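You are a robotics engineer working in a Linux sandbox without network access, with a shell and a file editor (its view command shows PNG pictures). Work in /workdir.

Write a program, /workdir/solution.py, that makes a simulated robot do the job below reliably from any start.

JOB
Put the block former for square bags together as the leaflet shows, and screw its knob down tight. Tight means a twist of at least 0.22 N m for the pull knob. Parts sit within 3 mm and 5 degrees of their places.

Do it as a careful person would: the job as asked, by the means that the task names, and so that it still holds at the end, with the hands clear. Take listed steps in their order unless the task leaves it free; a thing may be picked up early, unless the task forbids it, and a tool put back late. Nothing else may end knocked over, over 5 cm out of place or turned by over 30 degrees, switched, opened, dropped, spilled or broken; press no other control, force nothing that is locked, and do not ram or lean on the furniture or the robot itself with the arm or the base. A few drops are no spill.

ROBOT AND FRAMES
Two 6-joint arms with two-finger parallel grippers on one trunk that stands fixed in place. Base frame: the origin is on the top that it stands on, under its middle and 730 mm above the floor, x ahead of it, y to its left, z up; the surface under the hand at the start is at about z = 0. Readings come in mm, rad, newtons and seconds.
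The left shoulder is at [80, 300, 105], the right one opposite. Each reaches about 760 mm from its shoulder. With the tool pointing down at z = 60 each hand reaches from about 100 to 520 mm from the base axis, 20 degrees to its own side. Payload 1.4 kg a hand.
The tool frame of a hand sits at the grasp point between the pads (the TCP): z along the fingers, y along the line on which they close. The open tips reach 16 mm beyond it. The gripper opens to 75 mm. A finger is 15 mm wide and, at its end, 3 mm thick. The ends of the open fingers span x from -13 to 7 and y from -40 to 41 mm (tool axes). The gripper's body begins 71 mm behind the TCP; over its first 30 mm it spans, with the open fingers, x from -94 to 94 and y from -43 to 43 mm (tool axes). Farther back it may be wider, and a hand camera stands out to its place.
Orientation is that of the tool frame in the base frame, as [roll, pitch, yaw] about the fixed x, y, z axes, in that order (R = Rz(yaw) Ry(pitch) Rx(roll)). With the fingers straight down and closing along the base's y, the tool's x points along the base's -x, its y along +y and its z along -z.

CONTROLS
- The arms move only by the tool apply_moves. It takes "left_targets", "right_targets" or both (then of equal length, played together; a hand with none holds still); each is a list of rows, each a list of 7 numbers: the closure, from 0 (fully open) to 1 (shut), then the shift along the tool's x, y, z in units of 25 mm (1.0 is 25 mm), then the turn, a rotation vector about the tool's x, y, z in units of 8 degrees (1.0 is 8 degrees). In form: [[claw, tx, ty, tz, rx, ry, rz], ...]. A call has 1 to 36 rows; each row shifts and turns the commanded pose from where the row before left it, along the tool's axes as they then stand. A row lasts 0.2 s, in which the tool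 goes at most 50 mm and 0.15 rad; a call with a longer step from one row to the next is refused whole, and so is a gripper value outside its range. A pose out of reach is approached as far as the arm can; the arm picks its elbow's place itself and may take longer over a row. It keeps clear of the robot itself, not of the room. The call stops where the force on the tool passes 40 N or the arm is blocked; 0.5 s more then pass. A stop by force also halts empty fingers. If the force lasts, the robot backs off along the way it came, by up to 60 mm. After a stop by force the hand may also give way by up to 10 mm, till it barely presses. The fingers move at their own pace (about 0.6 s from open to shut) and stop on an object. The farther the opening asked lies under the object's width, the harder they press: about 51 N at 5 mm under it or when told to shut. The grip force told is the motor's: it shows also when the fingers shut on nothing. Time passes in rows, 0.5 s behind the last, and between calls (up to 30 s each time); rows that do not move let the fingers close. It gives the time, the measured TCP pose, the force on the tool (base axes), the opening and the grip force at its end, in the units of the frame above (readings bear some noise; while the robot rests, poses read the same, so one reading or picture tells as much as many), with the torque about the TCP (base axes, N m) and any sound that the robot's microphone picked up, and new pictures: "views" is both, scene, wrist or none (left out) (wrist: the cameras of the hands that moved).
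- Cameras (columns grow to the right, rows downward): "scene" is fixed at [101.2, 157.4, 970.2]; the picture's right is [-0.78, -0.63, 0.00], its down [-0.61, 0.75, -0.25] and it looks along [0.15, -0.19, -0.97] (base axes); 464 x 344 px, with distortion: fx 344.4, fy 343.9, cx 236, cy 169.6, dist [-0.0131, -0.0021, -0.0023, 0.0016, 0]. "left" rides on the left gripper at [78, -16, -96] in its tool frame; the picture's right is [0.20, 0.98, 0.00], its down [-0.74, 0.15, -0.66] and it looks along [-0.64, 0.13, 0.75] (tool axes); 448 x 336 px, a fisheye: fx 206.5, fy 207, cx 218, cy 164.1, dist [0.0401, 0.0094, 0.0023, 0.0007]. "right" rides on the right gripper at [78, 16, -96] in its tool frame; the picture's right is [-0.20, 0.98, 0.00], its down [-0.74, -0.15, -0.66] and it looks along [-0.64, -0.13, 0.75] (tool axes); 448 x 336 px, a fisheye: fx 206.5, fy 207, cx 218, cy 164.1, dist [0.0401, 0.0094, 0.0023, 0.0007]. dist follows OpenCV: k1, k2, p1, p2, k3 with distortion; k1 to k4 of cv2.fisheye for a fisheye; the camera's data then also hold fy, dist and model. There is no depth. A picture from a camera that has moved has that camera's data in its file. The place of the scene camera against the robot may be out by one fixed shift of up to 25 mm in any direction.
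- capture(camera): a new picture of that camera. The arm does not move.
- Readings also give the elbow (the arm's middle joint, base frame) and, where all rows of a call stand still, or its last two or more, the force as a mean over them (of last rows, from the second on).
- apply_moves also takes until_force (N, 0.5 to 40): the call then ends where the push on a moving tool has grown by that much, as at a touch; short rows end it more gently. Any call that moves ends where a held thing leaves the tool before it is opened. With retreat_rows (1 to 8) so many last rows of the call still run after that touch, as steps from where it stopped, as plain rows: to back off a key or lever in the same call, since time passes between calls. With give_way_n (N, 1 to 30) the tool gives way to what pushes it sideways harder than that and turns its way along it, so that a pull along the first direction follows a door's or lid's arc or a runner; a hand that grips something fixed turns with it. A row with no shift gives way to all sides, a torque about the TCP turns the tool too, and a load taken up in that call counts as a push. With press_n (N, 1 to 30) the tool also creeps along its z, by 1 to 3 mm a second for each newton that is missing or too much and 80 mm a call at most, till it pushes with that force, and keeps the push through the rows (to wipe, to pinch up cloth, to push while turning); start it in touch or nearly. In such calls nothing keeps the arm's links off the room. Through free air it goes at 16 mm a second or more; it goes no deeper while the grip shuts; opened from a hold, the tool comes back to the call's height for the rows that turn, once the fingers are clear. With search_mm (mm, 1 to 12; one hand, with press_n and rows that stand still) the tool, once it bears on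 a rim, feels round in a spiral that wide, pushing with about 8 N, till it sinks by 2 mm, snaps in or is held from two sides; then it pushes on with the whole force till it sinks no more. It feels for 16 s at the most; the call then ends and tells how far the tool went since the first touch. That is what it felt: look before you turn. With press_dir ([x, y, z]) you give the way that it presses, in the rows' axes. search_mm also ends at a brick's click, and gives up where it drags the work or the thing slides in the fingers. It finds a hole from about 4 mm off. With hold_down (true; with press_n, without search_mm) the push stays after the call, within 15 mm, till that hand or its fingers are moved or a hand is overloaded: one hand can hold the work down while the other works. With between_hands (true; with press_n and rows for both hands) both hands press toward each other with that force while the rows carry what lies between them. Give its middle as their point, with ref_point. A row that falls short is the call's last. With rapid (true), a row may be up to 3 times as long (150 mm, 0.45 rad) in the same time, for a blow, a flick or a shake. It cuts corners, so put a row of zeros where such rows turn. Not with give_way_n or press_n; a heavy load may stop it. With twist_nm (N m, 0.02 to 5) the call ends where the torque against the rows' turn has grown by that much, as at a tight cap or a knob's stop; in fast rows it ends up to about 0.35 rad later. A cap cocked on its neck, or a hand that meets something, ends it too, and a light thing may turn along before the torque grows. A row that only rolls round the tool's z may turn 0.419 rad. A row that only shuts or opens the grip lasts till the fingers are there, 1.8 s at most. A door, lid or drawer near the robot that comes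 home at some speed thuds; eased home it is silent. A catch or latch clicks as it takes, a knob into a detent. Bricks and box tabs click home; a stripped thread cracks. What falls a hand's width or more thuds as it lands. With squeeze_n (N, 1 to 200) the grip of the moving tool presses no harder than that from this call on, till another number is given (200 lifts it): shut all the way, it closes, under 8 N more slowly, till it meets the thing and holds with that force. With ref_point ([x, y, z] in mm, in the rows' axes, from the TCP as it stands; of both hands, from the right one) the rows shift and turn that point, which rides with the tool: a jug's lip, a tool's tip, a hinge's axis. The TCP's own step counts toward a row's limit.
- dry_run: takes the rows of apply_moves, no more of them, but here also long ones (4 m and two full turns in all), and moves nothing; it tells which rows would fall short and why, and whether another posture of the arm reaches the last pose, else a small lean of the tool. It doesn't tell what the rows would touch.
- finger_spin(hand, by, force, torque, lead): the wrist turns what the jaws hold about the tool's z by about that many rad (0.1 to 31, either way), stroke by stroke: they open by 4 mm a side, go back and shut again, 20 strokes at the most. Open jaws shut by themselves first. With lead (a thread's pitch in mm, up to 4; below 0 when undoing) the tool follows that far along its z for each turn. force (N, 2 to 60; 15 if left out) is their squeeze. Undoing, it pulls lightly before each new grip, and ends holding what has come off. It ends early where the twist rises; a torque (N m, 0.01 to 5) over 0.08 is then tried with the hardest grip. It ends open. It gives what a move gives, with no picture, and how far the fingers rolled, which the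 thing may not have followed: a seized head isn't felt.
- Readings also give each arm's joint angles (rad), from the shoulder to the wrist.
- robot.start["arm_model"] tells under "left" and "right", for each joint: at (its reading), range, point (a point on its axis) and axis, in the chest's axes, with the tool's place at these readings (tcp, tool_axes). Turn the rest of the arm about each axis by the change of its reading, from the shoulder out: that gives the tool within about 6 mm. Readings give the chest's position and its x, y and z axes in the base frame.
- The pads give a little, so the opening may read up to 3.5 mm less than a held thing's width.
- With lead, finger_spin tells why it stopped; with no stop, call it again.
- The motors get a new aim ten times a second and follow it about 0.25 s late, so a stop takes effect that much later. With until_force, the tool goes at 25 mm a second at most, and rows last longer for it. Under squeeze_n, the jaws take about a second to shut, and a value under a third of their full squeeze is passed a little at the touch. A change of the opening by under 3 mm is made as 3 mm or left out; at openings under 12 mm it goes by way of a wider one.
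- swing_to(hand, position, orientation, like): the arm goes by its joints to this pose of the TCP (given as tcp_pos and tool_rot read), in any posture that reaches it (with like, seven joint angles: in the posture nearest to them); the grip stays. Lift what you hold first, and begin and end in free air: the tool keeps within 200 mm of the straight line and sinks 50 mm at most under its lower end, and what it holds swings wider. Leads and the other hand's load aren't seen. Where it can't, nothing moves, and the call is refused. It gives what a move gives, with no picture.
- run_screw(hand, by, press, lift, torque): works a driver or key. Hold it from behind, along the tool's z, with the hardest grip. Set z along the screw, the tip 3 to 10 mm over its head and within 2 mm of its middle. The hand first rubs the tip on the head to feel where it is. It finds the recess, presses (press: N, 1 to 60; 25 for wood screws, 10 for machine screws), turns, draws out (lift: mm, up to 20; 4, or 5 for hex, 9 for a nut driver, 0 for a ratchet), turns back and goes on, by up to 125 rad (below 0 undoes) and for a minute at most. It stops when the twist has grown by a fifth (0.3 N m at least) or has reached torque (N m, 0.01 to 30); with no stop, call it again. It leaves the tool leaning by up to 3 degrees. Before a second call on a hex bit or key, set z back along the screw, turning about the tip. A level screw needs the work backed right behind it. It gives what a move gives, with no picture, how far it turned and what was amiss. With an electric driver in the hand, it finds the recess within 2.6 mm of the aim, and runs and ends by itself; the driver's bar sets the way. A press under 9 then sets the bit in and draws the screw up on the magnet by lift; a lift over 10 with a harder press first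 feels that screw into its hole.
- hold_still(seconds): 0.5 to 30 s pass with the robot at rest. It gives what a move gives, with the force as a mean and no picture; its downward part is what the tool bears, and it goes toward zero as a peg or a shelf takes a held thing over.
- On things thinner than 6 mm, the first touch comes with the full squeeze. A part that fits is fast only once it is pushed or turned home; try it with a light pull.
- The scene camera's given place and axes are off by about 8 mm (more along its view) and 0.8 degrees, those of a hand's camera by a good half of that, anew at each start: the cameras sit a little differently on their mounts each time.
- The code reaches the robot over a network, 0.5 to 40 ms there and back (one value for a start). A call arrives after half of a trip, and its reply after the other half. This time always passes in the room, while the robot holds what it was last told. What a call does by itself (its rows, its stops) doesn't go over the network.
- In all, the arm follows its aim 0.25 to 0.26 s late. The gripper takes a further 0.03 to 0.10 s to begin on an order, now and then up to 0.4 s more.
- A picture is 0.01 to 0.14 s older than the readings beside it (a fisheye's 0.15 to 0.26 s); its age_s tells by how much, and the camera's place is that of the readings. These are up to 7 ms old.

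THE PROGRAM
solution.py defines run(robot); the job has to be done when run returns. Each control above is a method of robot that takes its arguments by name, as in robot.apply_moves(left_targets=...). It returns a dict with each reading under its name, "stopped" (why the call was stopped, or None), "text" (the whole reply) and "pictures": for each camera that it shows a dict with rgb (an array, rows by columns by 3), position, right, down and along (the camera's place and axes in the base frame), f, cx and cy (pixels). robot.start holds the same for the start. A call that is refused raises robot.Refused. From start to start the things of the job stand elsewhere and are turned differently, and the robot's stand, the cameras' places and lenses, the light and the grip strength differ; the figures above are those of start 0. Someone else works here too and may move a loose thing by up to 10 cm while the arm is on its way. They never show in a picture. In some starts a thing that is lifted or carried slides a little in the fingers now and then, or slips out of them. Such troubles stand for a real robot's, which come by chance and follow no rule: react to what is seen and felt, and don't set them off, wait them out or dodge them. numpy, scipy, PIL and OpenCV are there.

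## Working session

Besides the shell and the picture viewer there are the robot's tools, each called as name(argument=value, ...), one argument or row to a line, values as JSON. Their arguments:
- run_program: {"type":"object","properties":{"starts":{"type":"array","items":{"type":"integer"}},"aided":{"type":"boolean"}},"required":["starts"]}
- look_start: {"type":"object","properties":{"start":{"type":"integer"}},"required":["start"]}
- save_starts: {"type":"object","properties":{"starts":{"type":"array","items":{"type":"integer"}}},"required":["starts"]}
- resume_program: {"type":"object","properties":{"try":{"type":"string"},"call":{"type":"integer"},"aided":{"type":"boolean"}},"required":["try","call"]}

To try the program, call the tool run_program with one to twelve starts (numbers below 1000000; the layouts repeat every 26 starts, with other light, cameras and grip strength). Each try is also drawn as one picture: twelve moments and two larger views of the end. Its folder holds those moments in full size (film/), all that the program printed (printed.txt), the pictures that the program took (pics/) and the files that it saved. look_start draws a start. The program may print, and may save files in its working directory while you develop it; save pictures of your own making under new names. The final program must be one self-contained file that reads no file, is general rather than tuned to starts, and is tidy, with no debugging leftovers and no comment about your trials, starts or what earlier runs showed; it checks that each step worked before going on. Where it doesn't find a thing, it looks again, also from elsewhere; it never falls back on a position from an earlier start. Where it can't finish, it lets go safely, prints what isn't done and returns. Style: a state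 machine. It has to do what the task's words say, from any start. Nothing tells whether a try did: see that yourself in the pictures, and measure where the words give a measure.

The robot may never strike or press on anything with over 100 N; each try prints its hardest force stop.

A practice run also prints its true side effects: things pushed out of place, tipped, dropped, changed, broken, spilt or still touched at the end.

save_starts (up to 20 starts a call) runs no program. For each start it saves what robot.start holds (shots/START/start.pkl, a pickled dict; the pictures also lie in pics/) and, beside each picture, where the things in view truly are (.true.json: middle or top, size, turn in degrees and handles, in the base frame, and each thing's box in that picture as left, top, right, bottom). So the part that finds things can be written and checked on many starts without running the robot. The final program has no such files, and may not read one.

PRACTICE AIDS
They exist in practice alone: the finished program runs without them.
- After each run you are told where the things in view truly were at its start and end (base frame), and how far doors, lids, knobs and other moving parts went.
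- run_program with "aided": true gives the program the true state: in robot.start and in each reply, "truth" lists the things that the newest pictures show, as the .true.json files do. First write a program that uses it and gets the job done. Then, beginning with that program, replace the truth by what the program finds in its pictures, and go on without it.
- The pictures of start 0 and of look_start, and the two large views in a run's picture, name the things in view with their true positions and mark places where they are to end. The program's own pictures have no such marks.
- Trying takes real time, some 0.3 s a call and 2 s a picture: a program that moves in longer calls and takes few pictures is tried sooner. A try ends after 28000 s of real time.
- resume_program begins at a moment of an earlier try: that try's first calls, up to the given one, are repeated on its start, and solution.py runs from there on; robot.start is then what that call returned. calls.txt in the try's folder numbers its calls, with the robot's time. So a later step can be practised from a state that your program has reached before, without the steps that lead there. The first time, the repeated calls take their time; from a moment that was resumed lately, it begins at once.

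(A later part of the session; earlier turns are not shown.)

```bash
cd /workdir; cat src/g_scene.py
```

```text
# ----------------------------------------------------------------------------
# What is on the table, as the hand cameras show it
# ----------------------------------------------------------------------------
ON_TABLE = spread_of((0, 0, 0.1), (0.05, 0.05, 0))
IN_HAND = spread_of((2.0, 0.5, 2.0), (0.7, 2.0, 0.7))
# Ever wilder guesses of how a held part has moved: mm down, mm aside, degrees of swing, and their doubt
SLIPS = [((0, 3, 6, 10), (0,), (0,), 1), ((-4, 0, 5, 10, 16), (-6, 0, 6), range(-24, 25, 8), 4),
         ((0, 8), (0,), range(-96, 97, 8), 4)]
TABLE_CELLS = np.stack(np.meshgrid(np.arange(-100, 900, 10.0), np.arange(-800, 800, 10.0), 0.0, indexing='ij'), -1)[:, :, 0]
CLUTTER_HEIGHT = 42.0


def doubt_on_table(mm, degrees):
    return ON_TABLE + spread_of((mm, mm, 0), (0, 0, degrees))


def both(matrix):
    return np.kron(np.eye(2), matrix)


def footprint_gap(shape, frame, points):
    """How far, seen from above, points lie outside a shape's bounding box."""
    local = carry(inverse(frame), points * (1, 1, 0) + UP * carry(frame, shape.centre)[2])
    return np.linalg.norm(np.maximum(np.maximum(shape.low - local, local - shape.high), 0), axis=-1)


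class Part:
    """A part whose pose is kept in the base frame, or in the tool frame of the arm that holds it."""

    def __init__(self, kind, frame):
        self.kind, self.shape, self.frame = kind, SHAPES[kind], frame
        self.holder, self.seat = None, None
        self.trust, self.nearest, self.sight, self.match = 0, np.inf, None, None

    def correct(self, step):
        self.frame = pose(self.frame[:3, 3] + step[:3], rotation(step[3:]) @ self.frame[:3, :3])

    def where(self):
        return self.frame if self.holder is None else self.holder.tool() @ self.frame

    def middle(self):
        return carry(self.where(), self.shape.centre)


class Sight(Picture):
    """A picture from a hand camera, with the arm's joints at that moment."""

    def __init__(self, arm, data):
        super().__init__(data, arm.cast)
        self.arm, self.joints = arm, arm.joints
        self.explanations, self.former_missed = {}, False
        self.hand = hand_shape(round(arm.opening * 2) / 2)
        self.hand_depth = self.depth_map([self.own_hand()])
        self.open_view = self.usable & (cv2.dilate(np.isfinite(self.hand_depth).astype(np.uint8), np.ones((5, 5))) == 0)

    def camera(self):
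        return self.arm.tool(self.joints) @ self.arm.mount()

    def own_hand(self):
        return self.hand, inverse(self.arm.mount())

    def frame_of(self, part):
        if part.holder is self.arm:
            return inverse(self.arm.mount()) @ part.frame
        return inverse(self.camera()) @ part.where()

    def camera_slopes(self):
        """How the camera moves, in its own axes, with each of the arm's errors."""
        camera, errors, slopes = self.camera(), self.arm.errors, []
        for index in range(len(errors)):
            errors[index] += 1e-4
            slopes.append(step_between(camera, self.camera()) / 1e-4)
            errors[index] -= 1e-4
        return np.array(slopes).T

    def slopes(self, frame, camera_slopes, part=None, in_hand=False):
        """How a thing seen at this pose moves, in its own axes, with all that the filter estimates."""
        slopes = np.zeros((6, len(self.arm.rig.belief.spread)))
        moved = np.vstack([camera_slopes[:3] + np.cross(camera_slopes[3:].T, frame[:3, 3]).T, camera_slopes[3:]])
        used = MOUNT if in_hand else slice(None)
        slopes[:, self.arm.slot[used]] = -(both(frame[:3, :3].T) @ moved)[:, used]
        if part is not None:
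            slopes[:, part.slot] = both(part.frame[:3, :3].T)
        return slopes

    def patches(self, kind, ignored=False):
        """Area and middle of each patch that has a part's colour."""
        mask = np.uint8((self.shares[kind] > 0.5) & self.open_view & np.logical_not(ignored))
        _, _, stats, centres = cv2.connectedComponentsWithStats(cv2.morphologyEx(mask, cv2.MORPH_OPEN, np.ones((3, 3))))
        return [(area, tuple(centre.round())) for area, centre in zip(stats[1:, cv2.CC_STAT_AREA], centres[1:]) if area > 30]

    def overlay(self, kind, frame, hidden, reach):
        """Slide a part's silhouette over its colour: best score, its pixel shift, and the share in view."""
        window, depth = self.silhouette(SHAPES[kind], frame, reach + 4)
        body = np.isfinite(depth)
        if body.sum() < 12:
            return 0.0, np.zeros(2), 0.0
        ring = (cv2.dilate(body.astype(np.uint8), np.ones((7, 7))) > 0) & ~body
        if kind == 'sole':
            body[body] = carry(inverse(frame), self.pixel_rays[window][body] * depth[body, None])[:, 2] < PLATE_HEIGHT + 1
        body = cv2.erode(body.astype(np.uint8), np.ones((3, 3))) > 0
        shown = self.usable[window] & (hidden[window] > np.where(np.isfinite(depth), depth, depth.min()) - 2)
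        own, table = self.shares[kind][window], self.shares['table'][window]
        scores = sum(cv2.matchTemplate(np.pad(gain * shown, reach).astype(np.float32), mask.astype(np.float32), cv2.TM_CCORR)
                     for gain, mask in ((1.25 * own - 0.75 * table - 0.25, body), (-0.6 * own, ring)))
        row, column = np.unravel_index(scores.argmax(), scores.shape)
        return scores.max(), np.array([column, row]) - reach, (body & shown).sum()

    def locate(self, kind, guesses, spread, others, tries=1, slide=True):
        """The best match for a part, starting from those of the guessed poses that fit its colour best."""
        shape = SHAPES[kind]
        hidden = np.minimum(self.hand_depth, self.depth_map(others, self.window(shape, guesses[0], 60)))
        starts = []
        for guess in guesses:
            moves = np.vstack([edge_slopes(self, guess, shape.centre[None], normal[None])[0] for normal in np.eye(2)])
            doubt = moves @ spread @ moves.T
            reach = int(min(40, 3 * np.sqrt(np.trace(doubt))))
            score, moved, _ = self.overlay(kind, guess, hidden, reach * (slide and reach > 2))
            starts.append((score, guess, guess @ nudge(spread @ moves.T @ np.linalg.solve(doubt, moved))))
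        starts.sort(key=lambda start: -start[0])
        reaches = (5, 3, 2, 2) if reach > 2 else (3, 2, 2)
        best = None
        for _, guess, start in starts[:tries]:
            match = Match(self, shape, guess, spread, start, others + [self.own_hand()], reaches)
            score, _, match.area = self.overlay(kind, match.frame, hidden, 0)
            match.colour = score / max(match.area, 1)
            match.merit = match.support + 0.5 * match.colour - 0.002 * match.surprise
            if best is None or match.merit > best.merit:
                best = match
        return best


class Scene:
    def __init__(self, rig):
        self.rig, self.belief = rig, rig.belief
        self.parts, self.seated, self.sights = [], {}, []
        self.leaflet, self.wall, self.shaken = None, None, False
        self.bare = np.zeros(TABLE_CELLS.shape[:2], bool)
        self.cluttered = ~self.bare
        overview = rig.robot.start['pictures']['scene']
        self.overview = Picture(overview, colour_cast(overview['rgb']))

    def bodies(self, sight, without=None):
        """All known things but one, in the frame of a camera."""
        bodies = [(part.shape, sight.frame_of(part)) for part in self.parts if part is not without]
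        if self.leaflet is not None:
            bodies.append((LEAFLET, inverse(sight.camera()) @ self.leaflet))
        other = sight.arm.other
        return bodies + [(hand_shape(round(other.opening)), inverse(sight.camera()) @ other.tool())]

    def loose(self, kind=None):
        return [part for part in self.parts if not part.holder and not part.seat and kind in (None, part.kind)]

    def free_seats(self, kind=None):
        return [name for name, seat in SEATS.items() if name not in self.seated and kind in (None, seat.kind)]

    def missing(self):
        """The kinds of which fewer parts are known than the former needs."""
        return list(collections.Counter(seat.kind for seat in SEATS.values())
                    - collections.Counter(part.kind for part in self.parts))

    def misfit(self, name):
        """How far a seated part is from its place on the sole: mm aside, mm up, and degrees."""
        part, place = self.seated[name], self.seated['sole'].frame @ SEATS[name].place
        step = step_between(place, most_like(part.kind, part.frame, place))
        return np.array([length(step[:2]), step[2], length(step[3:]) / DEG])

    def look(self, arm, search=False):
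        sight = Sight(arm, arm.picture())
        self.study(sight, search or bool(self.missing()))
        return sight

    def forget(self, part):
        self.parts = [other for other in self.parts if other is not part]
        self.seated.pop(part.seat, None)
        part.seat = None

    def take(self, part, arm):
        """The jaws have shut on a part, which squares it up between them."""
        frame = inverse(arm.tool()) @ part.frame
        nearest = frame[:3, np.abs(frame[1, :3]).argmax()]
        square = np.cross(nearest * np.sign(nearest[1]), (0, 1, 0))
        frame = pose(matrix=rotation(square)) @ frame
        part.frame = shift(y=-carry(frame, part.shape.centre)[1]) @ frame
        self.seated.pop(part.seat, None)
        part.holder, part.seat, arm.load = arm, None, part
        self.belief.fade(part.slot, 0, 1.5 * IN_HAND)

    def let_go(self, arm, seat=None):
        """The part in the hand now rests on the table, or in the named seat."""
        part, arm.load = arm.load, None
        part.frame = shift(z=SEATS[seat].place[2, 3] if seat else 0.0) @ at_rest(part.kind, part.where())
        part.holder, part.seat, part.nearest = None, seat, np.inf
        self.belief.fade(part.slot, 0, doubt_on_table(6, 4))
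        if seat:
            self.seated[seat] = part

    def jostle(self, mm, degrees):
        """The former may have been pushed as a whole, and its parts within their play."""
        self.belief.fade(self.seated['sole'].slot, 1, doubt_on_table(mm, degrees))
        for name, seat in SEATS.items():
            if name in self.seated and seat.anchor:
                part, anchor = self.seated[name], self.seated[seat.anchor]
                place = anchor.frame @ inverse(SEATS[seat.anchor].place) @ seat.place
                step = step_between(place, most_like(part.kind, part.frame, place))
                part.frame = place @ nudge(step * (0.5, 0.5, 1, 0.5, 0.5, 1 if seat.anchor == 'sole' else 0.5))
                slopes = np.eye(6)
                slopes[:3, 3:] = np.cross(np.eye(3), part.frame[:3, 3] - anchor.frame[:3, 3]).T
                play = spread_of(seat.play[:3], (0.15, 0.15, seat.play[3]))
                self.belief.tie(part.slot, anchor.slot, slopes, both(part.frame[:3, :3]) * play)

    def table_seen(self):
        seen = np.zeros(TABLE_CELLS.shape[:2], bool)
        for sight in [self.overview] + self.sights:
            pixels = sight.project(carry(inverse(sight.camera()), TABLE_CELLS))
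            seen |= sight.inside(pixels) & (sight.look_up(sight.shares['table'], pixels) > 0.7)
        return seen

    def map_table(self):
        """Where no picture shows the bare table or a known part, something else may be lying."""
        self.bare |= self.table_seen()
        for part in self.loose():
            self.bare |= footprint_gap(part.shape, part.frame, TABLE_CELLS) < 25
        patches = cv2.morphologyEx(np.uint8(~self.bare), cv2.MORPH_OPEN, np.ones((5, 5)))
        self.cluttered = cv2.dilate(patches, np.ones((7, 7))) > 0

    def clutter_at(self, points):
        cells = np.round((points[..., :2] - TABLE_CELLS[0, 0, :2]) / 10).astype(int)
        cells = np.clip(cells, 0, np.array(self.cluttered.shape) - 1)
        return self.cluttered[cells[..., 0], cells[..., 1]]

    def measure_mount(self, sight):
        """The outline of the fingers tells how the camera sits on the hand."""
        for _ in range(2):
            hand, guess = sight.own_hand()
            slopes = sight.slopes(guess, sight.camera_slopes(), in_hand=True)
            spread = self.belief.foresee(slopes)
            starts = [shift(x, y) @ guess for x in (-4, 0, 4) for y in (-4, 0, 4)]
            match = max((Match(sight, hand, guess, spread, start, [], (6, 4, 2, 2)) for start in starts),
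                        key=lambda match: match.support)
            if match.support > 0.8:
                self.belief.update(slopes, match.information, match.pull)
                sight.hand_depth = sight.depth_map([sight.own_hand()])
                return True
        return False

    def settle_drift(self, sight):
        """The small errors that the arm's model leaves change as the arm moves on."""
        arm = sight.arm
        keep = np.exp(-0.02 - length(sight.joints - arm.looked_from) / 0.6)
        self.belief.fade(arm.slot[DRIFT], keep, ARM_DOUBT[DRIFT] * np.sqrt(1 - keep ** 2))
        arm.errors[DRIFT] *= keep
        arm.looked_from = sight.joints

    def study(self, sight, search=True):
        """Follow the known parts in a picture, then look in it for others."""
        self.settle_drift(sight)
        camera_slopes = sight.camera_slopes()
        parts = sorted(self.parts, key=lambda part: length(sight.frame_of(part)[:3, 3]))
        missed = [part for part in parts if part.holder in (None, sight.arm) and not self.follow(sight, part, camera_slopes)]
        if any(part.seat and not self.is_buried(part) for part in missed) and not self.former_in(sight):
            self.find_former(sight, camera_slopes)
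            sight.former_missed = not self.former_in(sight)
        while search and self.search(sight, camera_slopes):
            pass

    def former_in(self, sight):
        return any(part.sight is sight for part in self.seated.values() if part.kind != 'knob' and not self.is_buried(part))

    def is_buried(self, part):
        """Under its blocks only a rim of the sole shows, which mirrors the table's colour."""
        return part.seat == 'sole' and 'first filler' in self.seated

    def follow(self, sight, part, camera_slopes):
        """Correct a part's pose by a picture; False if the part should show there and does not."""
        guess, others = sight.frame_of(part), self.bodies(sight, part)
        points = carry(guess, part.shape.points[::4])
        shown = sight.inside(sight.project(points)) & (hit_distance(points, others + [sight.own_hand()], -1) > 1)
        loose = part.holder is None and part.seat is None
        if shown.mean() < (0.45 if loose else 0.1):
            return True
        slopes = sight.slopes(guess, camera_slopes, part, part.holder is not None)
        if part.holder:
            match = self.match_in_hand(sight, part, slopes, others)
        else:
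            match = sight.locate(part.kind, [guess], self.belief.foresee(slopes), others, slide=not self.is_buried(part))
        coloured = match.colour > (0.3 if match.support < 0.85 else -0.05) or self.is_buried(part)
        if match.support > 0.55 and coloured and match.surprise < 40:
            self.belief.update(slopes, match.information, match.pull_toward(guess))
            part.trust, part.sight, part.match = min(part.trust + 1, 3), sight, match
        elif loose and match.area > 60:
            gone, close = match.colour < -0.1, match.range < 330
            part.trust -= 2 * gone + close + (gone and close)
            if part.trust < 0:
                self.forget(part)
        return part.sight is sight or match.support > 0.45 and match.colour > 0.8

    def find_former(self, sight, camera_slopes):
        """The former is not where it was: look for its top part, and move the others along with that."""
        top = next(self.seated[name] for name in ('cover', 'core', 'sole') if name in self.seated)
        poses = shift(z=top.frame[2, 3]) @ resting_poses(top.kind, 15)[0]
        matches = [self.explain(sight, top.kind, patch, poses, camera_slopes) for patch in sight.patches(top.kind)]
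        match = max(filter(None, matches), key=lambda match: match.merit, default=None)
        if match and match.support > 0.6 and match.colour > 0.4:
            before, seen = top.frame, most_like(top.kind, sight.camera() @ match.frame, top.frame)
            moved = upright(*seen[:2, 3], yaw_of(seen)) @ inverse(upright(*before[:2, 3], yaw_of(before)))
            if length(seen[:3, 3] - before[:3, 3]) < 150:
                for part in self.seated.values():
                    part.frame = moved @ part.frame
                self.jostle(4.0, 3.0)
                for part in list(self.seated.values())[::-1]:
                    self.follow(sight, part, camera_slopes)

    def match_in_hand(self, sight, part, slopes, others):
        """A held part may have slid or swung between the pads; a wilder guess has to fit clearly better."""
        to_camera, own, best = inverse(sight.arm.mount()), slopes[:, part.slot], None
        down = sight.arm.tool()[:3, :3].T @ -UP * (1, 0, 1)
        across = np.cross(down, (0, 1, 0))
        for drops, sides, swings, doubt in SLIPS:
            guesses = [to_camera @ pose(drop * down + side * across) @ turn(y=swing * DEG) @ part.frame
                       for drop, side, swing in itertools.product(drops, sides, swings)]
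            spread = self.belief.foresee(slopes) + own @ np.diag(doubt * IN_HAND) ** 2 @ own.T
            match = sight.locate(part.kind, guesses, spread, others, tries=4 * doubt, slide=False)
            if best is None or match.merit > best.merit + 0.08:
                best, added = match, doubt * IN_HAND
            if best.support > 0.62:
                break
        self.belief.fade(part.slot, 1, added)
        return best

    def search(self, sight, camera_slopes):
        """Add the part that best explains a patch of colour which no known part accounts for."""
        sure = [(part.shape, sight.frame_of(part)) for part in self.parts
                if part.holder or part.seat or (part.sight is sight and part.nearest < 1.3 * part.match.range)]
        explained = cv2.dilate(np.uint8(np.isfinite(sight.depth_map(sure))), np.ones((5, 5))) > 0
        found = []
        for kind in filter(self.free_seats, SHAPES):
            for patch in sight.patches(kind, explained):
                if (kind, patch) not in sight.explanations:
                    sight.explanations[kind, patch] = self.best_explanation(sight, kind, patch, camera_slopes)
                match = sight.explanations[kind, patch]
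                found += [(match.merit * match.area ** 0.2, kind, patch, match)] if match else []
        if found:
            _, kind, patch, match = max(found, key=lambda entry: entry[0])
            sight.explanations[kind, patch] = None
            self.admit(sight, kind, match, camera_slopes)
        return bool(found)

    def best_explanation(self, sight, kind, patch, camera_slopes):
        """Parts are taken to stand until something has gone wrong; after that they may also lie."""
        ways = resting_poses(kind, 15)[:None if self.shaken else 1]
        matches = [self.explain(sight, kind, patch, poses, camera_slopes) for poses in ways]
        return max((match for match in matches if match and self.is_convincing(sight, kind, match)), default=None,
                   key=lambda match: match.merit + 0.04 * (match is matches[0]))

    def explain(self, sight, kind, patch, poses, camera_slopes):
        """The best match of a part that rests, in one of these poses, where a patch of its colour is seen."""
        camera, shape, (area, pixel) = sight.camera(), SHAPES[kind], patch
        ray = camera[:3, :3] @ sight.rays(pixel)
        bulk = carry(poses, PLATE_HEIGHT * UP if kind == 'sole' else shape.centre)
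        spot = camera[:3, 3] + ray * (bulk[0, 2] - camera[2, 3]) / min(ray[2], -0.01)
        if not self.could_stand_at(spot):
            return None
        guesses = [inverse(camera) @ pose(spot - offset) @ each for each, offset in zip(poses, bulk)]
        seeming = [np.isfinite(sight.silhouette(shape, guess, 0)[1]).sum() for guess in guesses[:7:3]]
        if not 0.25 * min(seeming) < area < 2.5 * max(seeming):
            return None
        others = [(part.shape, sight.frame_of(part)) for part in self.parts
                  if (part.sight is sight or part.holder) and length((part.middle() - spot)[:2]) > 40]
        seen = self.belief.foresee(sight.slopes(inverse(camera) @ pose(spot), camera_slopes))
        spread = np.diag(np.r_[0, 0, seen[2, 2], np.full(2, np.trace(seen[3:5, 3:5]) / 2), 0] + doubt_on_table(25, 10) ** 2)
        spread = both(poses[0, :3, :3].T) @ spread @ both(poses[0, :3, :3])
        match = sight.locate(kind, guesses, spread, others, tries=5)
        if match.colour > 0.6 and match.support < 0.78:
            match = sight.locate(kind, guesses, spread, others, tries=len(guesses))
        if SYMMETRY[kind] > np.pi:
            reversed_ = spun(match.frame, carry(match.frame, shape.centre), np.pi, camera[2, :3])
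            match = max(match, sight.locate(kind, [reversed_], spread, others, slide=False), key=lambda match: match.merit)
        return match

    def is_convincing(self, sight, kind, match):
        """A good fit, nearly all in the picture, with table round it: the leaflet's drawings have paper."""
        if match.support < 0.62 or match.colour < 0.5:
            return False
        shape, camera = SHAPES[kind], sight.camera()
        whole = sight.inside(sight.project(carry(match.frame, shape.points))).mean()
        middle, size, angle = cv2.minAreaRect(np.float32(carry(camera @ match.frame, shape.skeleton)[:, :2]))
        corners = at_height(cv2.boxPoints((middle, (size[0] + 20, size[1] + 20), angle)), 0)
        ring = sight.project(carry(inverse(camera), np.vstack([np.linspace(a, b, 6) for a, b in loop(corners)])))
        table, paper = [np.nansum(sight.look_up(sight.shares[name], ring)) for name in ('table', 'sole')]
        return whole > 0.75 and table > max(5, 1.5 * paper) and self.could_stand_at(np.r_[middle, 0])

    def could_stand_at(self, spot):
        robot = [(0, 0)] + [arm.chain.base[:2] for arm in self.rig.arms]
        behind = self.leaflet is not None and (np.abs(carry(inverse(self.leaflet), spot)[:2]) < (195, 80)).all()
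        return (-80 < spot[0] < 820 and abs(spot[1]) < 750 and not behind
                and min(length(spot[:2] - point) for point in robot) > 75)

    def admit(self, sight, kind, match, camera_slopes):
        """Enter a newly matched part, unless one that was seen from nearer, or fits better, is in its place."""
        part = Part(kind, at_rest(kind, sight.camera() @ match.frame))
        rivals = [other for other in self.parts if length((other.middle() - part.middle())[:2]) < 30]
        for other in rivals:
            if other.sight is sight and other.match.merit > match.merit - 0.02:
                other.nearest = min(other.nearest, other.match.range)
                return
        if any(other.holder or other.seat or other.nearest < 0.9 * match.range for other in rivals):
            return
        same = [other for other in rivals if other.kind == kind]
        before = same[0].frame if same else part.frame
        if same:
            same[0].frame, part = part.frame, same[0]
            self.belief.fade(part.slot, 0, doubt_on_table(30, 15))
        else:
            self.belief.enrol(part, doubt_on_table(30, 15))
        self.parts = [other for other in self.parts if other not in rivals] + [part]
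        guess = sight.frame_of(part)
        self.belief.update(sight.slopes(guess, camera_slopes, part), match.information, match.pull_toward(guess))
        part.frame = most_like(kind, part.frame, before)
        part.trust, part.nearest, part.sight, part.match = 1, match.range, sight, match

    def find_leaflet(self, anew=False):
        """Search for the pose at which the leaflet's outline has paper inside and table outside."""
        rounds = [(35, 12 * DEG, 35)] * anew + [(12, 4 * DEG, 20), (4, 1.3 * DEG, 10)]
        for index, (step, angle, gap) in enumerate(rounds):
            if anew and index == 0:
                axes = np.arange(200, 900, step), np.arange(-700, 700, step), np.arange(-np.pi, np.pi, angle)
            else:
                axes = [middle + size * np.arange(-4, 5) for middle, size in
                        zip((*self.leaflet[:2, 3], yaw_of(self.leaflet)), (step, step, angle))]
            poses = np.stack(np.meshgrid(*axes), -1).reshape(-1, 3)
            scores = np.concatenate([self.leaflet_scores(batch, gap) for batch in np.array_split(poses, len(poses) // 700)])
            self.leaflet = upright(*poses[scores.argmax()])
        self.find_wall()

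    def find_wall(self):
        """The wall rises behind the leaflet, on the nearest line beyond which no table top is seen."""
        table = TABLE_CELLS[cv2.morphologyEx(np.uint8(self.table_seen()), cv2.MORPH_OPEN, np.ones((3, 3))) > 0]
        walls = [self.leaflet @ turn(z=angle * DEG) @ shift(y=depth) for angle in range(-14, 15, 2) for depth in range(60, 200, 8)]
        self.wall = min(walls, key=lambda wall: (wall[:3, 3] - (250, 0, 0)) @ wall[:3, 1]
                        + 2 * np.sum((table - wall[:3, 3]) @ wall[:3, 1] > 0))

    def leaflet_scores(self, poses, gap):
        slope = (LEAFLET_RIDGE - LEAFLET_FRONT) / length(LEAFLET_RIDGE - LEAFLET_FRONT)
        across, back = np.eye(3)[:2]
        pairs = [(LEAFLET_FRONT + x * across, slope, -back) for x in np.linspace(-170, 170, 7)]
        for side in (across, -across):
            pairs += [(LEAFLET_FRONT + LEAFLET_HALF * side + distance * way, -side, side)
                      for way, distance in ((slope, 50), (slope, 110), (slope, 170), (back, 60), (back, 140))]
        face = [LEAFLET_FRONT + x * across + up * slope for x in np.linspace(-175, 175, 8) for up in (45, 80, 165, 200)]
        groups = [[edge + gap * inward for edge, inward, _ in pairs], [edge + gap * out for edge, _, out in pairs], face,
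                  [LEAFLET_FRONT + x * across + up * slope for x, up in LEAFLET_YELLOW]]
        points = np.vstack(groups) @ about(2, poses[:, 2]).transpose(0, 2, 1) + (poses * (1, 1, 0))[:, None]
        scores = 0
        for sight in [self.overview] + self.sights:
            camera = sight.camera()
            pixels = sight.project(carry(inverse(camera), points))
            inside, outside, printed, spots = np.split(pixels, np.cumsum([len(group) for group in groups[:3]]), 1)
            paper, table = sight.shares['sole'] + sight.shares['knob'], sight.shares['table']
            scores += np.nansum(np.minimum(sight.look_up(paper, inside), sight.look_up(table, outside)), 1)
            scores -= np.nansum(sight.look_up(table, inside), 1) + np.nansum(sight.look_up(table, printed), 1)
            yellow = cv2.dilate(sight.shares['cover'], np.ones((round(0.3 * gap + 3) * 2 + 1,) * 2))
            found = np.nan_to_num(sight.look_up(yellow, spots) - 0.5).sum(1)
            toward = camera[:3, 3] - points[:, -1]
            facing = (toward * (about(2, poses[:, 2]) @ np.cross(across, slope))).sum(1) / np.linalg.norm(toward, axis=1)
            scores += 8 * (facing > 0.15) * found
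        return scores
```

```bash
cd /workdir; cat src/j_job.py
```

```text
# ----------------------------------------------------------------------------
# The job, as a state machine: each state does one thing, checks it and names the next
# ----------------------------------------------------------------------------
# Postures (bearing, radius, height, lean, roll) from which the hand cameras look over the table;
# the first ones are high and turned inward, so they are safe before anything is known of the room
FIRST_VIEWS = [(5, 230, 335, 42), (45, 230, 335, 42)]
MORE_VIEWS = [(35, 230, 280, 30), (60, 190, 190, 10, 30), (10, 200, 205, 14), (-10, 230, 280, 30),
              (-35, 200, 205, 14), (-20, 200, 190, 15, 80), (-35, 230, 335, 42)]
PARKING = [(-35, 230, 335, 42), (-25, 190, 335, 42), (-10, 180, 335, 42), (5, 180, 335, 42)]
SEARCH_POINTS = np.array([(x, y, 20.0) for x in (130, 310, 490) for y in (-440, -220, 0, 220, 440)])
MOST_TROUBLES, MOST_MOVES = 24, 60
# mm over the rim at which a part is lined up, and where to aim (along, aside) after each miss
GAP = 4.5
AIMS = np.array([(0, 0), (0, 0), (0, 1.1), (0, -1.1), (1.1, 0), (-0.9, 0)])
# How far a dovetail is held outward, so that the blocks' faces clear each other
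OUTWARD = {'filler': 1.3, 'gusset': 1.0}
# mm aside, mm up and degrees by which a part may be off before it is put home again
TOLERANCE = np.array([2.4, 2.8, 3.5])
# mm by which the knob comes down in a turn, and the most steps of 6 degrees in one stroke
THREAD_PITCH, STROKE = 1.25, 24
KNOB_GRIP, KNOB_OPENING = aimed((0, 0, 25), 0.0, 16 * DEG), 56.0
# N m: what the wrist reads while the knob runs free, and the twist beyond that which is aimed for
IDLE_TWIST, TIGHT_TWIST = 0.12, 0.42


class Job:
    def __init__(self, robot):
        self.rig = Rig(robot)
        self.scene = Scene(self.rig)
        self.planner = Planner(self.scene)
        self.move, self.arm, self.part = None, self.rig.arms[0], None
        self.troubles = self.moves = self.misses = self.vain_searches = 0
        self.refits, self.askew, self.inspected = collections.Counter(), [], False
        self.focus, self.eyes = np.array([300.0, 0.0, 20.0]), []
        self.seat_turn, self.grip, self.wound, self.twist = np.eye(4), KNOB_GRIP, 0.0, 0.0

    def run(self, state):
        while state:
            state = self.step(state)
        self.report()

    def step(self, state):
        try:
            return state()
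        except (Trouble, np.linalg.LinAlgError) as trouble:
            print(f'{state.__name__}: {trouble}')
            self.troubles += 1
            if state == self.abandon:
                return None
            return self.recover if self.troubles < MOST_TROUBLES + 4 else self.abandon

    def report(self):
        scene = self.scene
        undone = [f'the {name} is not in place' for name in scene.free_seats()]
        undone += [f'the {name} does not sit right' for name in self.askew]
        if self.twist < TIGHT_TWIST or scene.misfit('knob')[1] > 3:
            undone.append('the knob is not screwed down tight')
        print('Not done: ' + '; '.join(undone) if undone else
              f'The former is put together, and its knob is tight with {self.twist:.2f} N m.')

    # Moving about
    def travel(self, arm, goal):
        arm.get_in_step()
        path = Room(self.scene, arm).route(goal)
        path[-1] = goal + arm.lead_for(goal - ([arm.joints] + path)[-2])
        arm.follow([joints for joints in path for _ in range(2)], pace=24.0 if arm.load else 30.0)

    def park(self, arm):
        postures = np.array([arm.posture(*posture) for posture in PARKING])
        gaps = Room(self.scene, arm, with_other=False).clearance(postures, arm.opening)[:, 0]
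        goal = postures[np.minimum(gaps, 1.5 * MARGIN).argmax()]
        if np.abs(goal - arm.joints).max() > 0.15:
            self.travel(arm, goal)

    def back_off(self, arm):
        """Draw the hand back along its fingers, as far as there is room behind it."""
        tool = arm.tool()
        path = np.nan_to_num([arm.eased(tool @ shift(z=-back)) for back in (0, NEAR / 2, NEAR, HOVER)])
        gaps = Room(self.scene, arm, []).clearance(path, arm.opening)[:, 0]
        free = np.cumprod((arm.chain.slack(path) > 0) & (gaps > min(gaps[0], 10) - 3)).astype(bool)
        if free[1]:
            arm.follow(list(path[free][1:] + arm.lead.mean(0)), pace=16.0)

    def look_at(self, target):
        """A search in a close picture of a point, taken from where none was taken lately."""
        options = []
        for arm in self.rig.arms:
            for joints, eye in zip(*Room(self.scene, arm, with_other=False).viewpoints(target)):
                novelty = min([length(eye - other) for other in self.eyes[-8:]] + [220])
                options.append((novelty - 0.1 * length((joints - arm.joints) * JOINT_TRAVEL), arm, joints, eye))
        if not options:
            return None
        _, arm, joints, eye = max(options, key=lambda option: option[0])
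        self.eyes.append(eye)
        self.park(arm.other)
        self.travel(arm, joints)
        return self.scene.look(arm, search=True)

    def best_turn(self, frame, rise=LIFT):
        """Of the poses that the part's symmetry makes equal, the one that suits the chosen grasp."""
        room = Room(self.scene, self.arm, [part for part in self.scene.parts if part is not self.part], with_other=False)
        costs = grasp_costs(room, self.part.kind, frame, [self.move.grasp], rise).ravel()
        if np.isinf(costs.min()):
            return most_like(self.part.kind, frame, self.part.where()), False
        return (frame @ alike(self.part.kind))[costs.argmin()], True

    # Finding the parts
    def survey(self):
        """Rise, check each camera against its fingers, and find the leaflet, the wall and the first parts."""
        scene = self.scene
        scene.sights = [Sight(arm, self.rig.robot.start['pictures'][arm.side]) for arm in self.rig.arms]
        scene.find_leaflet(anew=True)
        for arm in self.rig.arms:
            tool = arm.tool()
            heights = np.linspace(15, FIRST_VIEWS[0][2] - tool[2, 3], 9)
            arm.follow([arm.eased(shift(z=height) @ tool) for height in heights] + [arm.posture(*FIRST_VIEWS[0])])
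        for arm in self.rig.arms:
            for view in FIRST_VIEWS:
                arm.follow([arm.posture(*view)])
                scene.sights.append(Sight(arm, arm.picture()))
            arm.follow([arm.posture(*PARKING[-1])])
            if not any(scene.measure_mount(sight) for sight in scene.sights[::-1] if sight.arm is arm):
                print(f'the {arm.side} camera could not be checked against the fingers')
        scene.find_leaflet(anew=True)
        for sight in scene.sights:
            scene.study(sight)
        scene.find_leaflet()
        scene.map_table()
        return self.look_around

    def look_around(self):
        scene = self.scene
        for arm in self.rig.arms:
            self.park(arm.other)
            for view in MORE_VIEWS:
                goal = arm.posture(*view)
                if arm.chain.slack(goal) > 0.02 and Room(scene, arm).clearance(goal[None], arm.opening)[0, 0] > MARGIN:
                    self.travel(arm, goal)
                    scene.sights.append(scene.look(arm, search=True))
                    scene.find_wall()
        scene.map_table()
        scene.sights = []
        return self.plan

    def seek(self):
        """Look over the table piece by piece, from where things went wrong outward, till no part is missing."""
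        self.scene.shaken = True
        self.vain_searches += 1
        for target in sorted(SEARCH_POINTS, key=lambda point: length(point - self.focus)):
            if self.look_at(target) and not self.scene.missing():
                self.vain_searches = 0
                break
        return self.plan

    def inspect(self):
        """Before the cover goes on: see from two sides how the blocks stand on the sole."""
        self.scene.jostle(1.5, 1.0)
        for side in (50, -50):
            self.look_at(carry(self.planner.site, (side, 0, 30)))
        self.inspected = True
        return self.plan

    # Deciding what to do next
    def plan(self):
        scene, planner = self.scene, self.planner
        wanted = [SEATS[name].kind for name in scene.free_seats()]
        self.part, self.misses, self.moves = scene.seated.get('knob'), 0, self.moves + 1
        if self.twist >= TIGHT_TWIST or self.troubles >= MOST_TROUBLES or self.moves > MOST_MOVES:
            return self.finish
        if not wanted:
            return self.reach_knob
        self.askew = [name for name in scene.seated if (scene.misfit(name) > (3, 3, 5)).any()]
        if scene.missing() and self.vain_searches < (1 if scene.loose(wanted[0]) else 3):
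            return self.seek
        if not scene.loose(wanted[0]):
            print(f'a {wanted[0]} is nowhere to be found')
            return self.finish
        if scene.seated:
            planner.site = scene.seated['sole'].frame
        elif planner.site is None:
            planner.choose_site()
        if wanted[0] == 'cover' and not self.inspected:
            return self.inspect
        self.move = self.refit(wanted[0]) or planner.next_move(wanted[0])
        self.arm, self.part = self.move.arm, self.move.part
        print(f'the {self.arm.side} hand takes the {self.part.kind} to ' + ('its seat' if self.move.seat else 'a free spot'))
        return self.approach

    def refit(self, next_kind):
        """The move that puts a part home again, if one of the last to go in does not sit right."""
        for name in list(self.scene.seated)[1:][-2 if next_kind == 'cover' else -1:]:
            aside, up, angle = self.scene.misfit(name) > TOLERANCE
            if (up or next_kind in ('cover', 'knob') and (aside or angle)) and self.refits[name] < 2:
                print(f'the {name} does not sit right')
                self.refits[name] += 1
                return self.planner.refit(name)
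        return None

    # Taking a part
    def approach(self):
        arm, part, grasp = self.arm, self.part, self.move.grasp
        self.park(arm.other)
        arm.set_opening(grasp.opening)
        part.frame = planned = self.best_turn(part.frame)[0]
        self.travel(arm, arm.eased(planned @ grasp.tool @ shift(z=-HOVER)))
        part.nearest = np.inf
        sight = self.scene.look(arm, search=True)
        if part not in self.scene.parts:
            self.focus = part.middle()
            return self.plan
        if part.sight is not sight:
            raise Trouble(f'the {part.kind} is not seen where it should be')
        moved = step_between(planned, part.frame)
        if length(moved[:3]) < 20 and length(moved[3:]) < 18 * DEG and self.best_turn(part.frame)[1]:
            return self.grasp
        self.planner.shun(self.move, 1.0)
        return self.plan

    def grasp(self):
        arm, part, grasp = self.arm, self.part, self.move.grasp
        entered = part.seat and SEATS[part.seat].slide > 50
        arm.creep([part.frame @ grasp.tool @ shift(z=-back) for back in (NEAR + 15, NEAR)], pace=10.0)
        if self.scene.look(arm) is not part.sight:
            raise Trouble(f'the {part.kind} is no longer seen')
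        goal = part.frame @ grasp.tool
        if not arm.creep([goal @ shift(z=-back) for back in (26, 15, 6, 0)], give=7.0):
            raise Trouble(f'the hand met something on its way to the {part.kind}')
        arm.set_opening(0.0)
        if not -5.0 < arm.opening - grasp.width < 4.0:
            raise Trouble(f'the jaws did not shut on the {part.kind} as they should')
        self.scene.take(part, arm)
        tool = arm.tool()
        arm.creep([shift(z=height) @ tool for height in (14, 28)], learning=0.01, pace=8.0)
        self.check_load()
        if self.move.seat in (None, 'sole'):
            return self.set_down
        self.seat_turn = np.eye(4)
        frame = self.seat_frame()
        chosen = most_like(part.kind, frame, part.where()) if entered else self.best_turn(frame, SEATS[self.move.seat].slide + 12)[0]
        self.seat_turn = inverse(frame) @ chosen
        return self.insert if entered else self.bring

    def check_load(self):
        sight = self.scene.look(self.arm)
        if sight is not self.part.sight:
            raise Trouble(f'the {self.part.kind} is not seen in the hand')
        if length(step_between(inverse(self.part.frame), self.move.grasp.tool)[3:]) > 25 * DEG:
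            raise Trouble(f'the {self.part.kind} has swung round in the hand')
        return sight

    # Setting a part down on the table
    def set_down(self):
        arm, part = self.arm, self.part
        spot = self.best_turn(self.planner.site if self.move.seat else self.move.spot)[0]
        self.travel(arm, arm.eased(shift(z=28) @ spot @ inverse(part.frame)))
        self.scene.look(arm)
        goal = spot @ inverse(part.frame)
        arm.creep([shift(z=height) @ goal for height in (16, 9, 3)], give=10.0, learning=0.008)
        arm.creep([shift(z=-3) @ goal], learning=0.0)
        return self.release

    def release(self):
        arm, part, name = self.arm, self.part, self.move.seat
        arm.relax()
        left = abs(part.where()[2, 3] - SEATS[name].place[2, 3]) if name else 0.0
        arm.set_opening(self.move.grasp.opening)
        self.scene.let_go(arm, name)
        if name:
            self.scene.jostle(3.0, 2.0)
            self.rig.belief.fade(part.slot, 1, spread_of((0, 0, left / 2 if SEATS[name].anchor else 0), 0))
            self.inspected = name in ('cover', 'knob')
        self.back_off(arm)
        if self.scene.look(arm, search=not name) is not part.sight:
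            raise Trouble(f'the {part.kind} is not seen where it was put')
        return self.plan

    # Fitting a part into its seat
    def seat_frame(self, squared=0.0):
        """The seat as the neighbouring part offers it, or (squared 1) where it belongs on the sole."""
        seat, seated = SEATS[self.move.seat], self.scene.seated
        frame = seated[seat.anchor].frame @ inverse(SEATS[seat.anchor].place) @ seat.place
        place = most_like(seat.kind, seated['sole'].frame @ seat.place, frame)
        return frame @ nudge(squared * step_between(frame, place) * (0, 1, 0, 0, 0, 1))

    def over_seat(self, height, offset=(0.0, 0.0), squared=0.0):
        """The tool pose that holds the part this far over its seat, and this far along and aside."""
        return self.seat_frame(squared) @ shift(*offset, height) @ self.seat_turn @ inverse(self.part.frame)

    def aim(self):
        kind = self.part.kind
        return (OUTWARD[kind], 0) + AIMS[self.misses] if kind in OUTWARD else 1.4 * AIMS[self.misses]

    def bring(self):
        """Hold the part beside its seat, where one picture shows both."""
        arm, seat = self.arm, SEATS[self.move.seat]
        room = Room(self.scene, arm)

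        def ease(offset):
            joints = np.nan_to_num(arm.solve(self.over_seat(seat.slide + 12, offset)))
            return min(arm.chain.slack(joints), 0.15) + min(room.clearance(joints[None], arm.opening, self.part)[0, 0], 15) / 100

        beside = max((0, 60.0), (0, -60.0), key=ease)
        self.scene.jostle(1.5, 1.0)
        sights = []
        for height in (seat.slide + 30, seat.slide + 12):
            self.travel(arm, arm.eased(self.over_seat(height, beside)))
            sights.append(self.check_load())
        if not any(map(self.scene.former_in, sights)):
            raise Trouble('the former is not seen where it should be')
        arm.creep([self.over_seat(seat.slide + 26, offset) for offset in (beside, self.aim())], pace=14.0)
        return self.align

    def align(self):
        arm, seat = self.arm, SEATS[self.move.seat]
        arm.creep([self.over_seat(seat.slide + 14, self.aim())])
        for _ in range(6):
            arm.settle(self.over_seat(seat.slide + GAP, self.aim()), 0.5, self.foot())
            if self.check_load().former_missed:
                return self.try_again
            if arm.miss(self.over_seat(seat.slide + GAP, self.aim()), self.foot()) < 0.8:
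                break
        return self.start_thread if seat.kind == 'knob' else self.insert

    def foot(self):
        """The middle of the held part's lower end, in the tool frame."""
        return (self.part.frame @ inverse(self.seat_turn))[:3, 3]

    def height_left(self):
        return carry(self.arm.tool(), self.foot())[2] - SEATS[self.move.seat].place[2, 3]

    def has_entered(self):
        """Whether the held part is down in its guide, and neither on its rim nor beside it."""
        if self.move.seat in (None, 'sole'):
            return False
        foot = carry(inverse(self.seat_frame()) @ self.arm.tool(), self.foot())
        return length(foot[:2]) < 5 and foot[2] < SEATS[self.move.seat].slide - (-1 if self.part.kind == 'knob' else 12)

    def insert(self):
        """Feel the part in, slide it down, and on the way steer it to its place on the sole."""
        arm, seat, foot = self.arm, SEATS[self.move.seat], self.foot()
        entry = seat.slide - np.array([2, 7, 12, 18])
        heights = [*entry[entry > 5], *np.arange(entry[-1] - 13, 8, -13.0), 3, -2, -7]
        depths = [seat.slide - height for height in heights if height < self.height_left() + 2]
        outward = np.array([OUTWARD.get(seat.kind, 0), 0])
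        poses = [self.over_seat(seat.slide - depth, self.aim() * np.interp(depth, (8, 25), (1, 0))
                                - outward * np.interp(depth, (25, 45), (0, 0.5)),
                                np.interp(depth / seat.slide, (0.25, 0.7), (0, 1))) for depth in depths]
        lead, feeling = arm.lead.copy(), sum(depth <= 18 for depth in depths)
        if not feeling or arm.creep(poses[:feeling], foot, 4.0, 0.001, 2.0):
            arm.creep(poses[feeling:], foot, 5.0, 0.002)
        if 4 < self.height_left() < seat.slide - 8:
            arm.relax()
            tool, left = arm.tool(), self.height_left()
            arm.creep([shift(z=-drop) @ tool for drop in np.linspace(6, left + 6, int(left / 10) + 2)], foot, 8.0, 0.0)
        arm.lead[:] = lead
        if self.height_left() < seat.slide - 12:
            self.scene.jostle(2.0, 1.5)
            self.scene.look(arm)
        return self.release if self.has_entered() else self.try_again

    def try_again(self):
        self.misses += 1
        tool, rise = self.arm.tool(), max(SEATS[self.move.seat].slide - self.height_left(), 0) + 10
        self.arm.creep([shift(z=height) @ tool for height in np.arange(rise, 0, -18)[::-1]])
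        self.scene.jostle(3.0, 2.0)
        if self.misses >= len(AIMS):
            raise Trouble(f'the {self.part.kind} does not go in')
        return self.bring

    # Screwing the knob down
    def on_knob(self, angle, height=None):
        """The tool pose that holds the knob, turned by this angle about the stud."""
        height = max(SEATS['knob'].slide - 0.5 - THREAD_PITCH * self.wound / (2 * np.pi), 0) if height is None else height
        return self.seat_frame() @ upright(0, 0, angle, height) @ self.seat_turn @ self.grip

    def knob_angle(self):
        return yaw_of(inverse(self.seat_frame()) @ self.arm.tool() @ inverse(self.seat_turn @ self.grip))

    def strokes(self, arm):
        """The clockwise strokes, as runs of angles, that an arm can make with ease."""
        angles = np.arange(360, -360, -6) * DEG
        joints = np.nan_to_num(arm.solve(np.array([self.on_knob(angle) for angle in angles])))
        gaps = Room(self.scene, arm, self.scene.loose(), with_other=False).clearance(joints, KNOB_OPENING)[:, 0]
        able = (arm.chain.slack(joints) > 0.09) & (gaps > 10)
        return [angles[run] for run in np.split(np.arange(len(able)), np.flatnonzero(np.diff(able)) + 1) if able[run[0]]]

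    def longest_stroke(self):
        options = [(arm, run) for arm in (self.arm, self.arm.other) for run in self.strokes(arm) if len(run) > 5]
        if not options:
            raise Trouble('the knob cannot be turned where the former stands')
        return max(options, key=lambda option: min(len(option[1]), STROKE))

    def swing(self):
        """The middle part of the stroke in which the hand now is."""
        now = self.knob_angle()
        run = min(self.strokes(self.arm), key=lambda run: np.abs(run - now).min(), default=np.array([now]))
        spare = max(len(run) - STROKE, 0) // 2
        return run[spare:len(run) - spare]

    def start_thread(self):
        """Set the knob on the stud and turn it; if the thread has taken, it holds against a light pull."""
        arm, top, aim = self.arm, SEATS['knob'].slide, pose(self.seat_frame()[:3, :2] @ self.aim())
        self.grip, self.wound = inverse(self.part.frame), 0.0
        arm.creep([aim @ self.on_knob(0, top + gap) for gap in (2, -1, -3)], learning=0.001, pace=2.0)
        angles = np.linspace(0, min(self.swing()[-1], -20 * DEG), 12)
        arm.sweep([aim @ self.on_knob(angle, top - 1) for angle in angles], push=4.0)
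        arm.relax()
        before = arm.tool()
        arm.creep([shift(z=7) @ before], learning=0.0)
        if arm.tool()[2, 3] - before[2, 3] > 4.0:
            return self.try_again
        arm.creep([before], learning=0.0)
        self.let_knob_go()
        self.scene.let_go(arm, 'knob')
        self.grip, self.wound = KNOB_GRIP, -angles[-1]
        return self.wind

    def reach_knob(self):
        """Come back, with open jaws, to the knob that stands on the stud."""
        self.grip = KNOB_GRIP
        self.arm, angles = self.longest_stroke()
        arm, angle = self.arm, angles[len(angles) // 2]
        self.park(arm.other)
        arm.set_opening(KNOB_OPENING)
        self.travel(arm, arm.eased(self.on_knob(angle) @ shift(z=-HOVER)))
        self.scene.jostle(3.0, 3.0)
        if not self.scene.former_in(self.scene.look(arm)):
            raise Trouble('the former is not seen where it should be')
        if not arm.creep([self.on_knob(angle) @ shift(z=-back) for back in (NEAR, 20, 10, 2)], give=7.0):
            raise Trouble('the hand met something on its way to the knob')
        return self.wind

    def let_knob_go(self):
        self.arm.relax()
        self.arm.set_opening(KNOB_OPENING)
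        self.arm.get_in_step()

    def grip_knob(self, angle):
        """Swing the open jaws back round the knob, see where the former now stands, and shut them."""
        arm = self.arm
        now = angle - (angle - self.knob_angle() + 1) % (2 * np.pi) + 1
        arm.sweep([shift(z=2) @ self.on_knob(each) for each in np.linspace(now, angle, 14)])
        self.scene.jostle(2.0, 3.0)
        if not self.scene.former_in(self.scene.look(arm)):
            raise Trouble('the former is not seen under the hand')
        arm.settle(self.on_knob(angle), 1.5, np.zeros(3))
        arm.set_opening(0.0)
        if abs(arm.opening - self.move.grasp.width) > 3:
            raise Trouble('the jaws did not shut on the knob')

    def wind(self):
        """One stroke of the knob, bearing down in the last turns; a growing twist means that it is home."""
        arm, angles = self.arm, self.swing()
        push = np.interp(self.wound / (2 * np.pi), (2, 4), (3.0, 13.0))
        if len(angles) <= min(len(self.longest_stroke()[1]), STROKE) / 2:
            self.back_off(arm)
            return self.reach_knob
        self.grip_knob(angles[0])
        try:
            for run, options in ((angles[:3], {}), (angles[2:], {'twist_nm': 0.14})):
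                arm.sweep([self.on_knob(angle) for angle in run], push, **options)
                snug = arm.twist > IDLE_TWIST + 0.14
                if snug:
                    break
        except Stopped:
            snug = True
        self.wound += max(abs(wrap(angles[0] - self.knob_angle())), 15 * DEG)
        self.let_knob_go()
        if self.wound > 2 * np.pi * (SEATS['knob'].slide / THREAD_PITCH + 4):
            raise Trouble('the knob turns without coming down')
        return self.tighten if snug else self.wind

    def tighten(self):
        """Bearing down keeps the former from turning along until the twist is high enough."""
        arm, angles = self.arm, self.swing()
        angle, push = angles[len(angles) // 3], 10.0
        self.grip_knob(angle)
        for count in range(12):
            arm.sweep([self.on_knob(angle - step * DEG) for step in range(4)], push)
            angle -= 3 * DEG
            if arm.twist > IDLE_TWIST + TIGHT_TWIST or count > 3 and arm.twist < IDLE_TWIST + 0.08:
                break
            push = min(push + 2.5, 25.0)
        self.twist = arm.twist - IDLE_TWIST
        self.let_knob_go()
        if self.twist < TIGHT_TWIST:
            return self.wind
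        self.back_off(arm)
        self.scene.jostle(2.0, 3.0)
        self.scene.look(arm)
        return self.finish

    # When something has gone wrong
    def recover(self):
        """Find out whether the hand still holds its part, and get it free of things."""
        arm, part = self.arm, self.part
        self.scene.shaken = True
        arm.get_in_step()
        if not part:
            return self.seek
        self.planner.shun(self.move, 3.0)
        if arm.load:
            arm.set_opening(0.0)
            if arm.opening > self.move.grasp.width - 8:
                return self.release if self.has_entered() else self.put_away
            print(f'the {part.kind} has slipped out of the hand')
            self.scene.let_go(arm)
        arm.relax()
        arm.set_opening(self.move.grasp.opening)
        self.back_off(arm)
        return self.review

    def put_away(self):
        self.move = self.planner.put_away(self.part, self.arm, self.move.grasp)
        self.arm.creep([shift(z=15) @ self.arm.tool()])
        return self.set_down

    def review(self):
        """Look from several sides at where the part should be; if it is not seen there, it is not there."""
        scene, part, seen = self.scene, self.part, False
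        self.focus = part.middle()
        if scene.seated:
            scene.jostle(3.0, 2.0)
        for _ in range(4):
            sight = self.look_at(self.focus)
            seen |= sight is not None and part.sight is sight
            if not scene.missing() and (seen or part not in scene.parts):
                break
        if not seen:
            scene.forget(part)
        return self.plan

    def abandon(self):
        """Nothing else works: lower what the hand holds until it bears, and let go."""
        arm, tool = self.arm, self.arm.tool()
        if arm.load and tool[2, 3] > 25:
            arm.creep([shift(z=-drop) @ tool for drop in np.arange(8, tool[2, 3] - 15, 8)], give=6.0)
        arm.relax()
        arm.set_opening(FULL_OPENING)
        self.back_off(arm)

    def finish(self):
        for arm in (self.arm, self.arm.other):
            self.park(arm)


def run(robot):
    job = Job(robot)
    job.run(job.survey)
```

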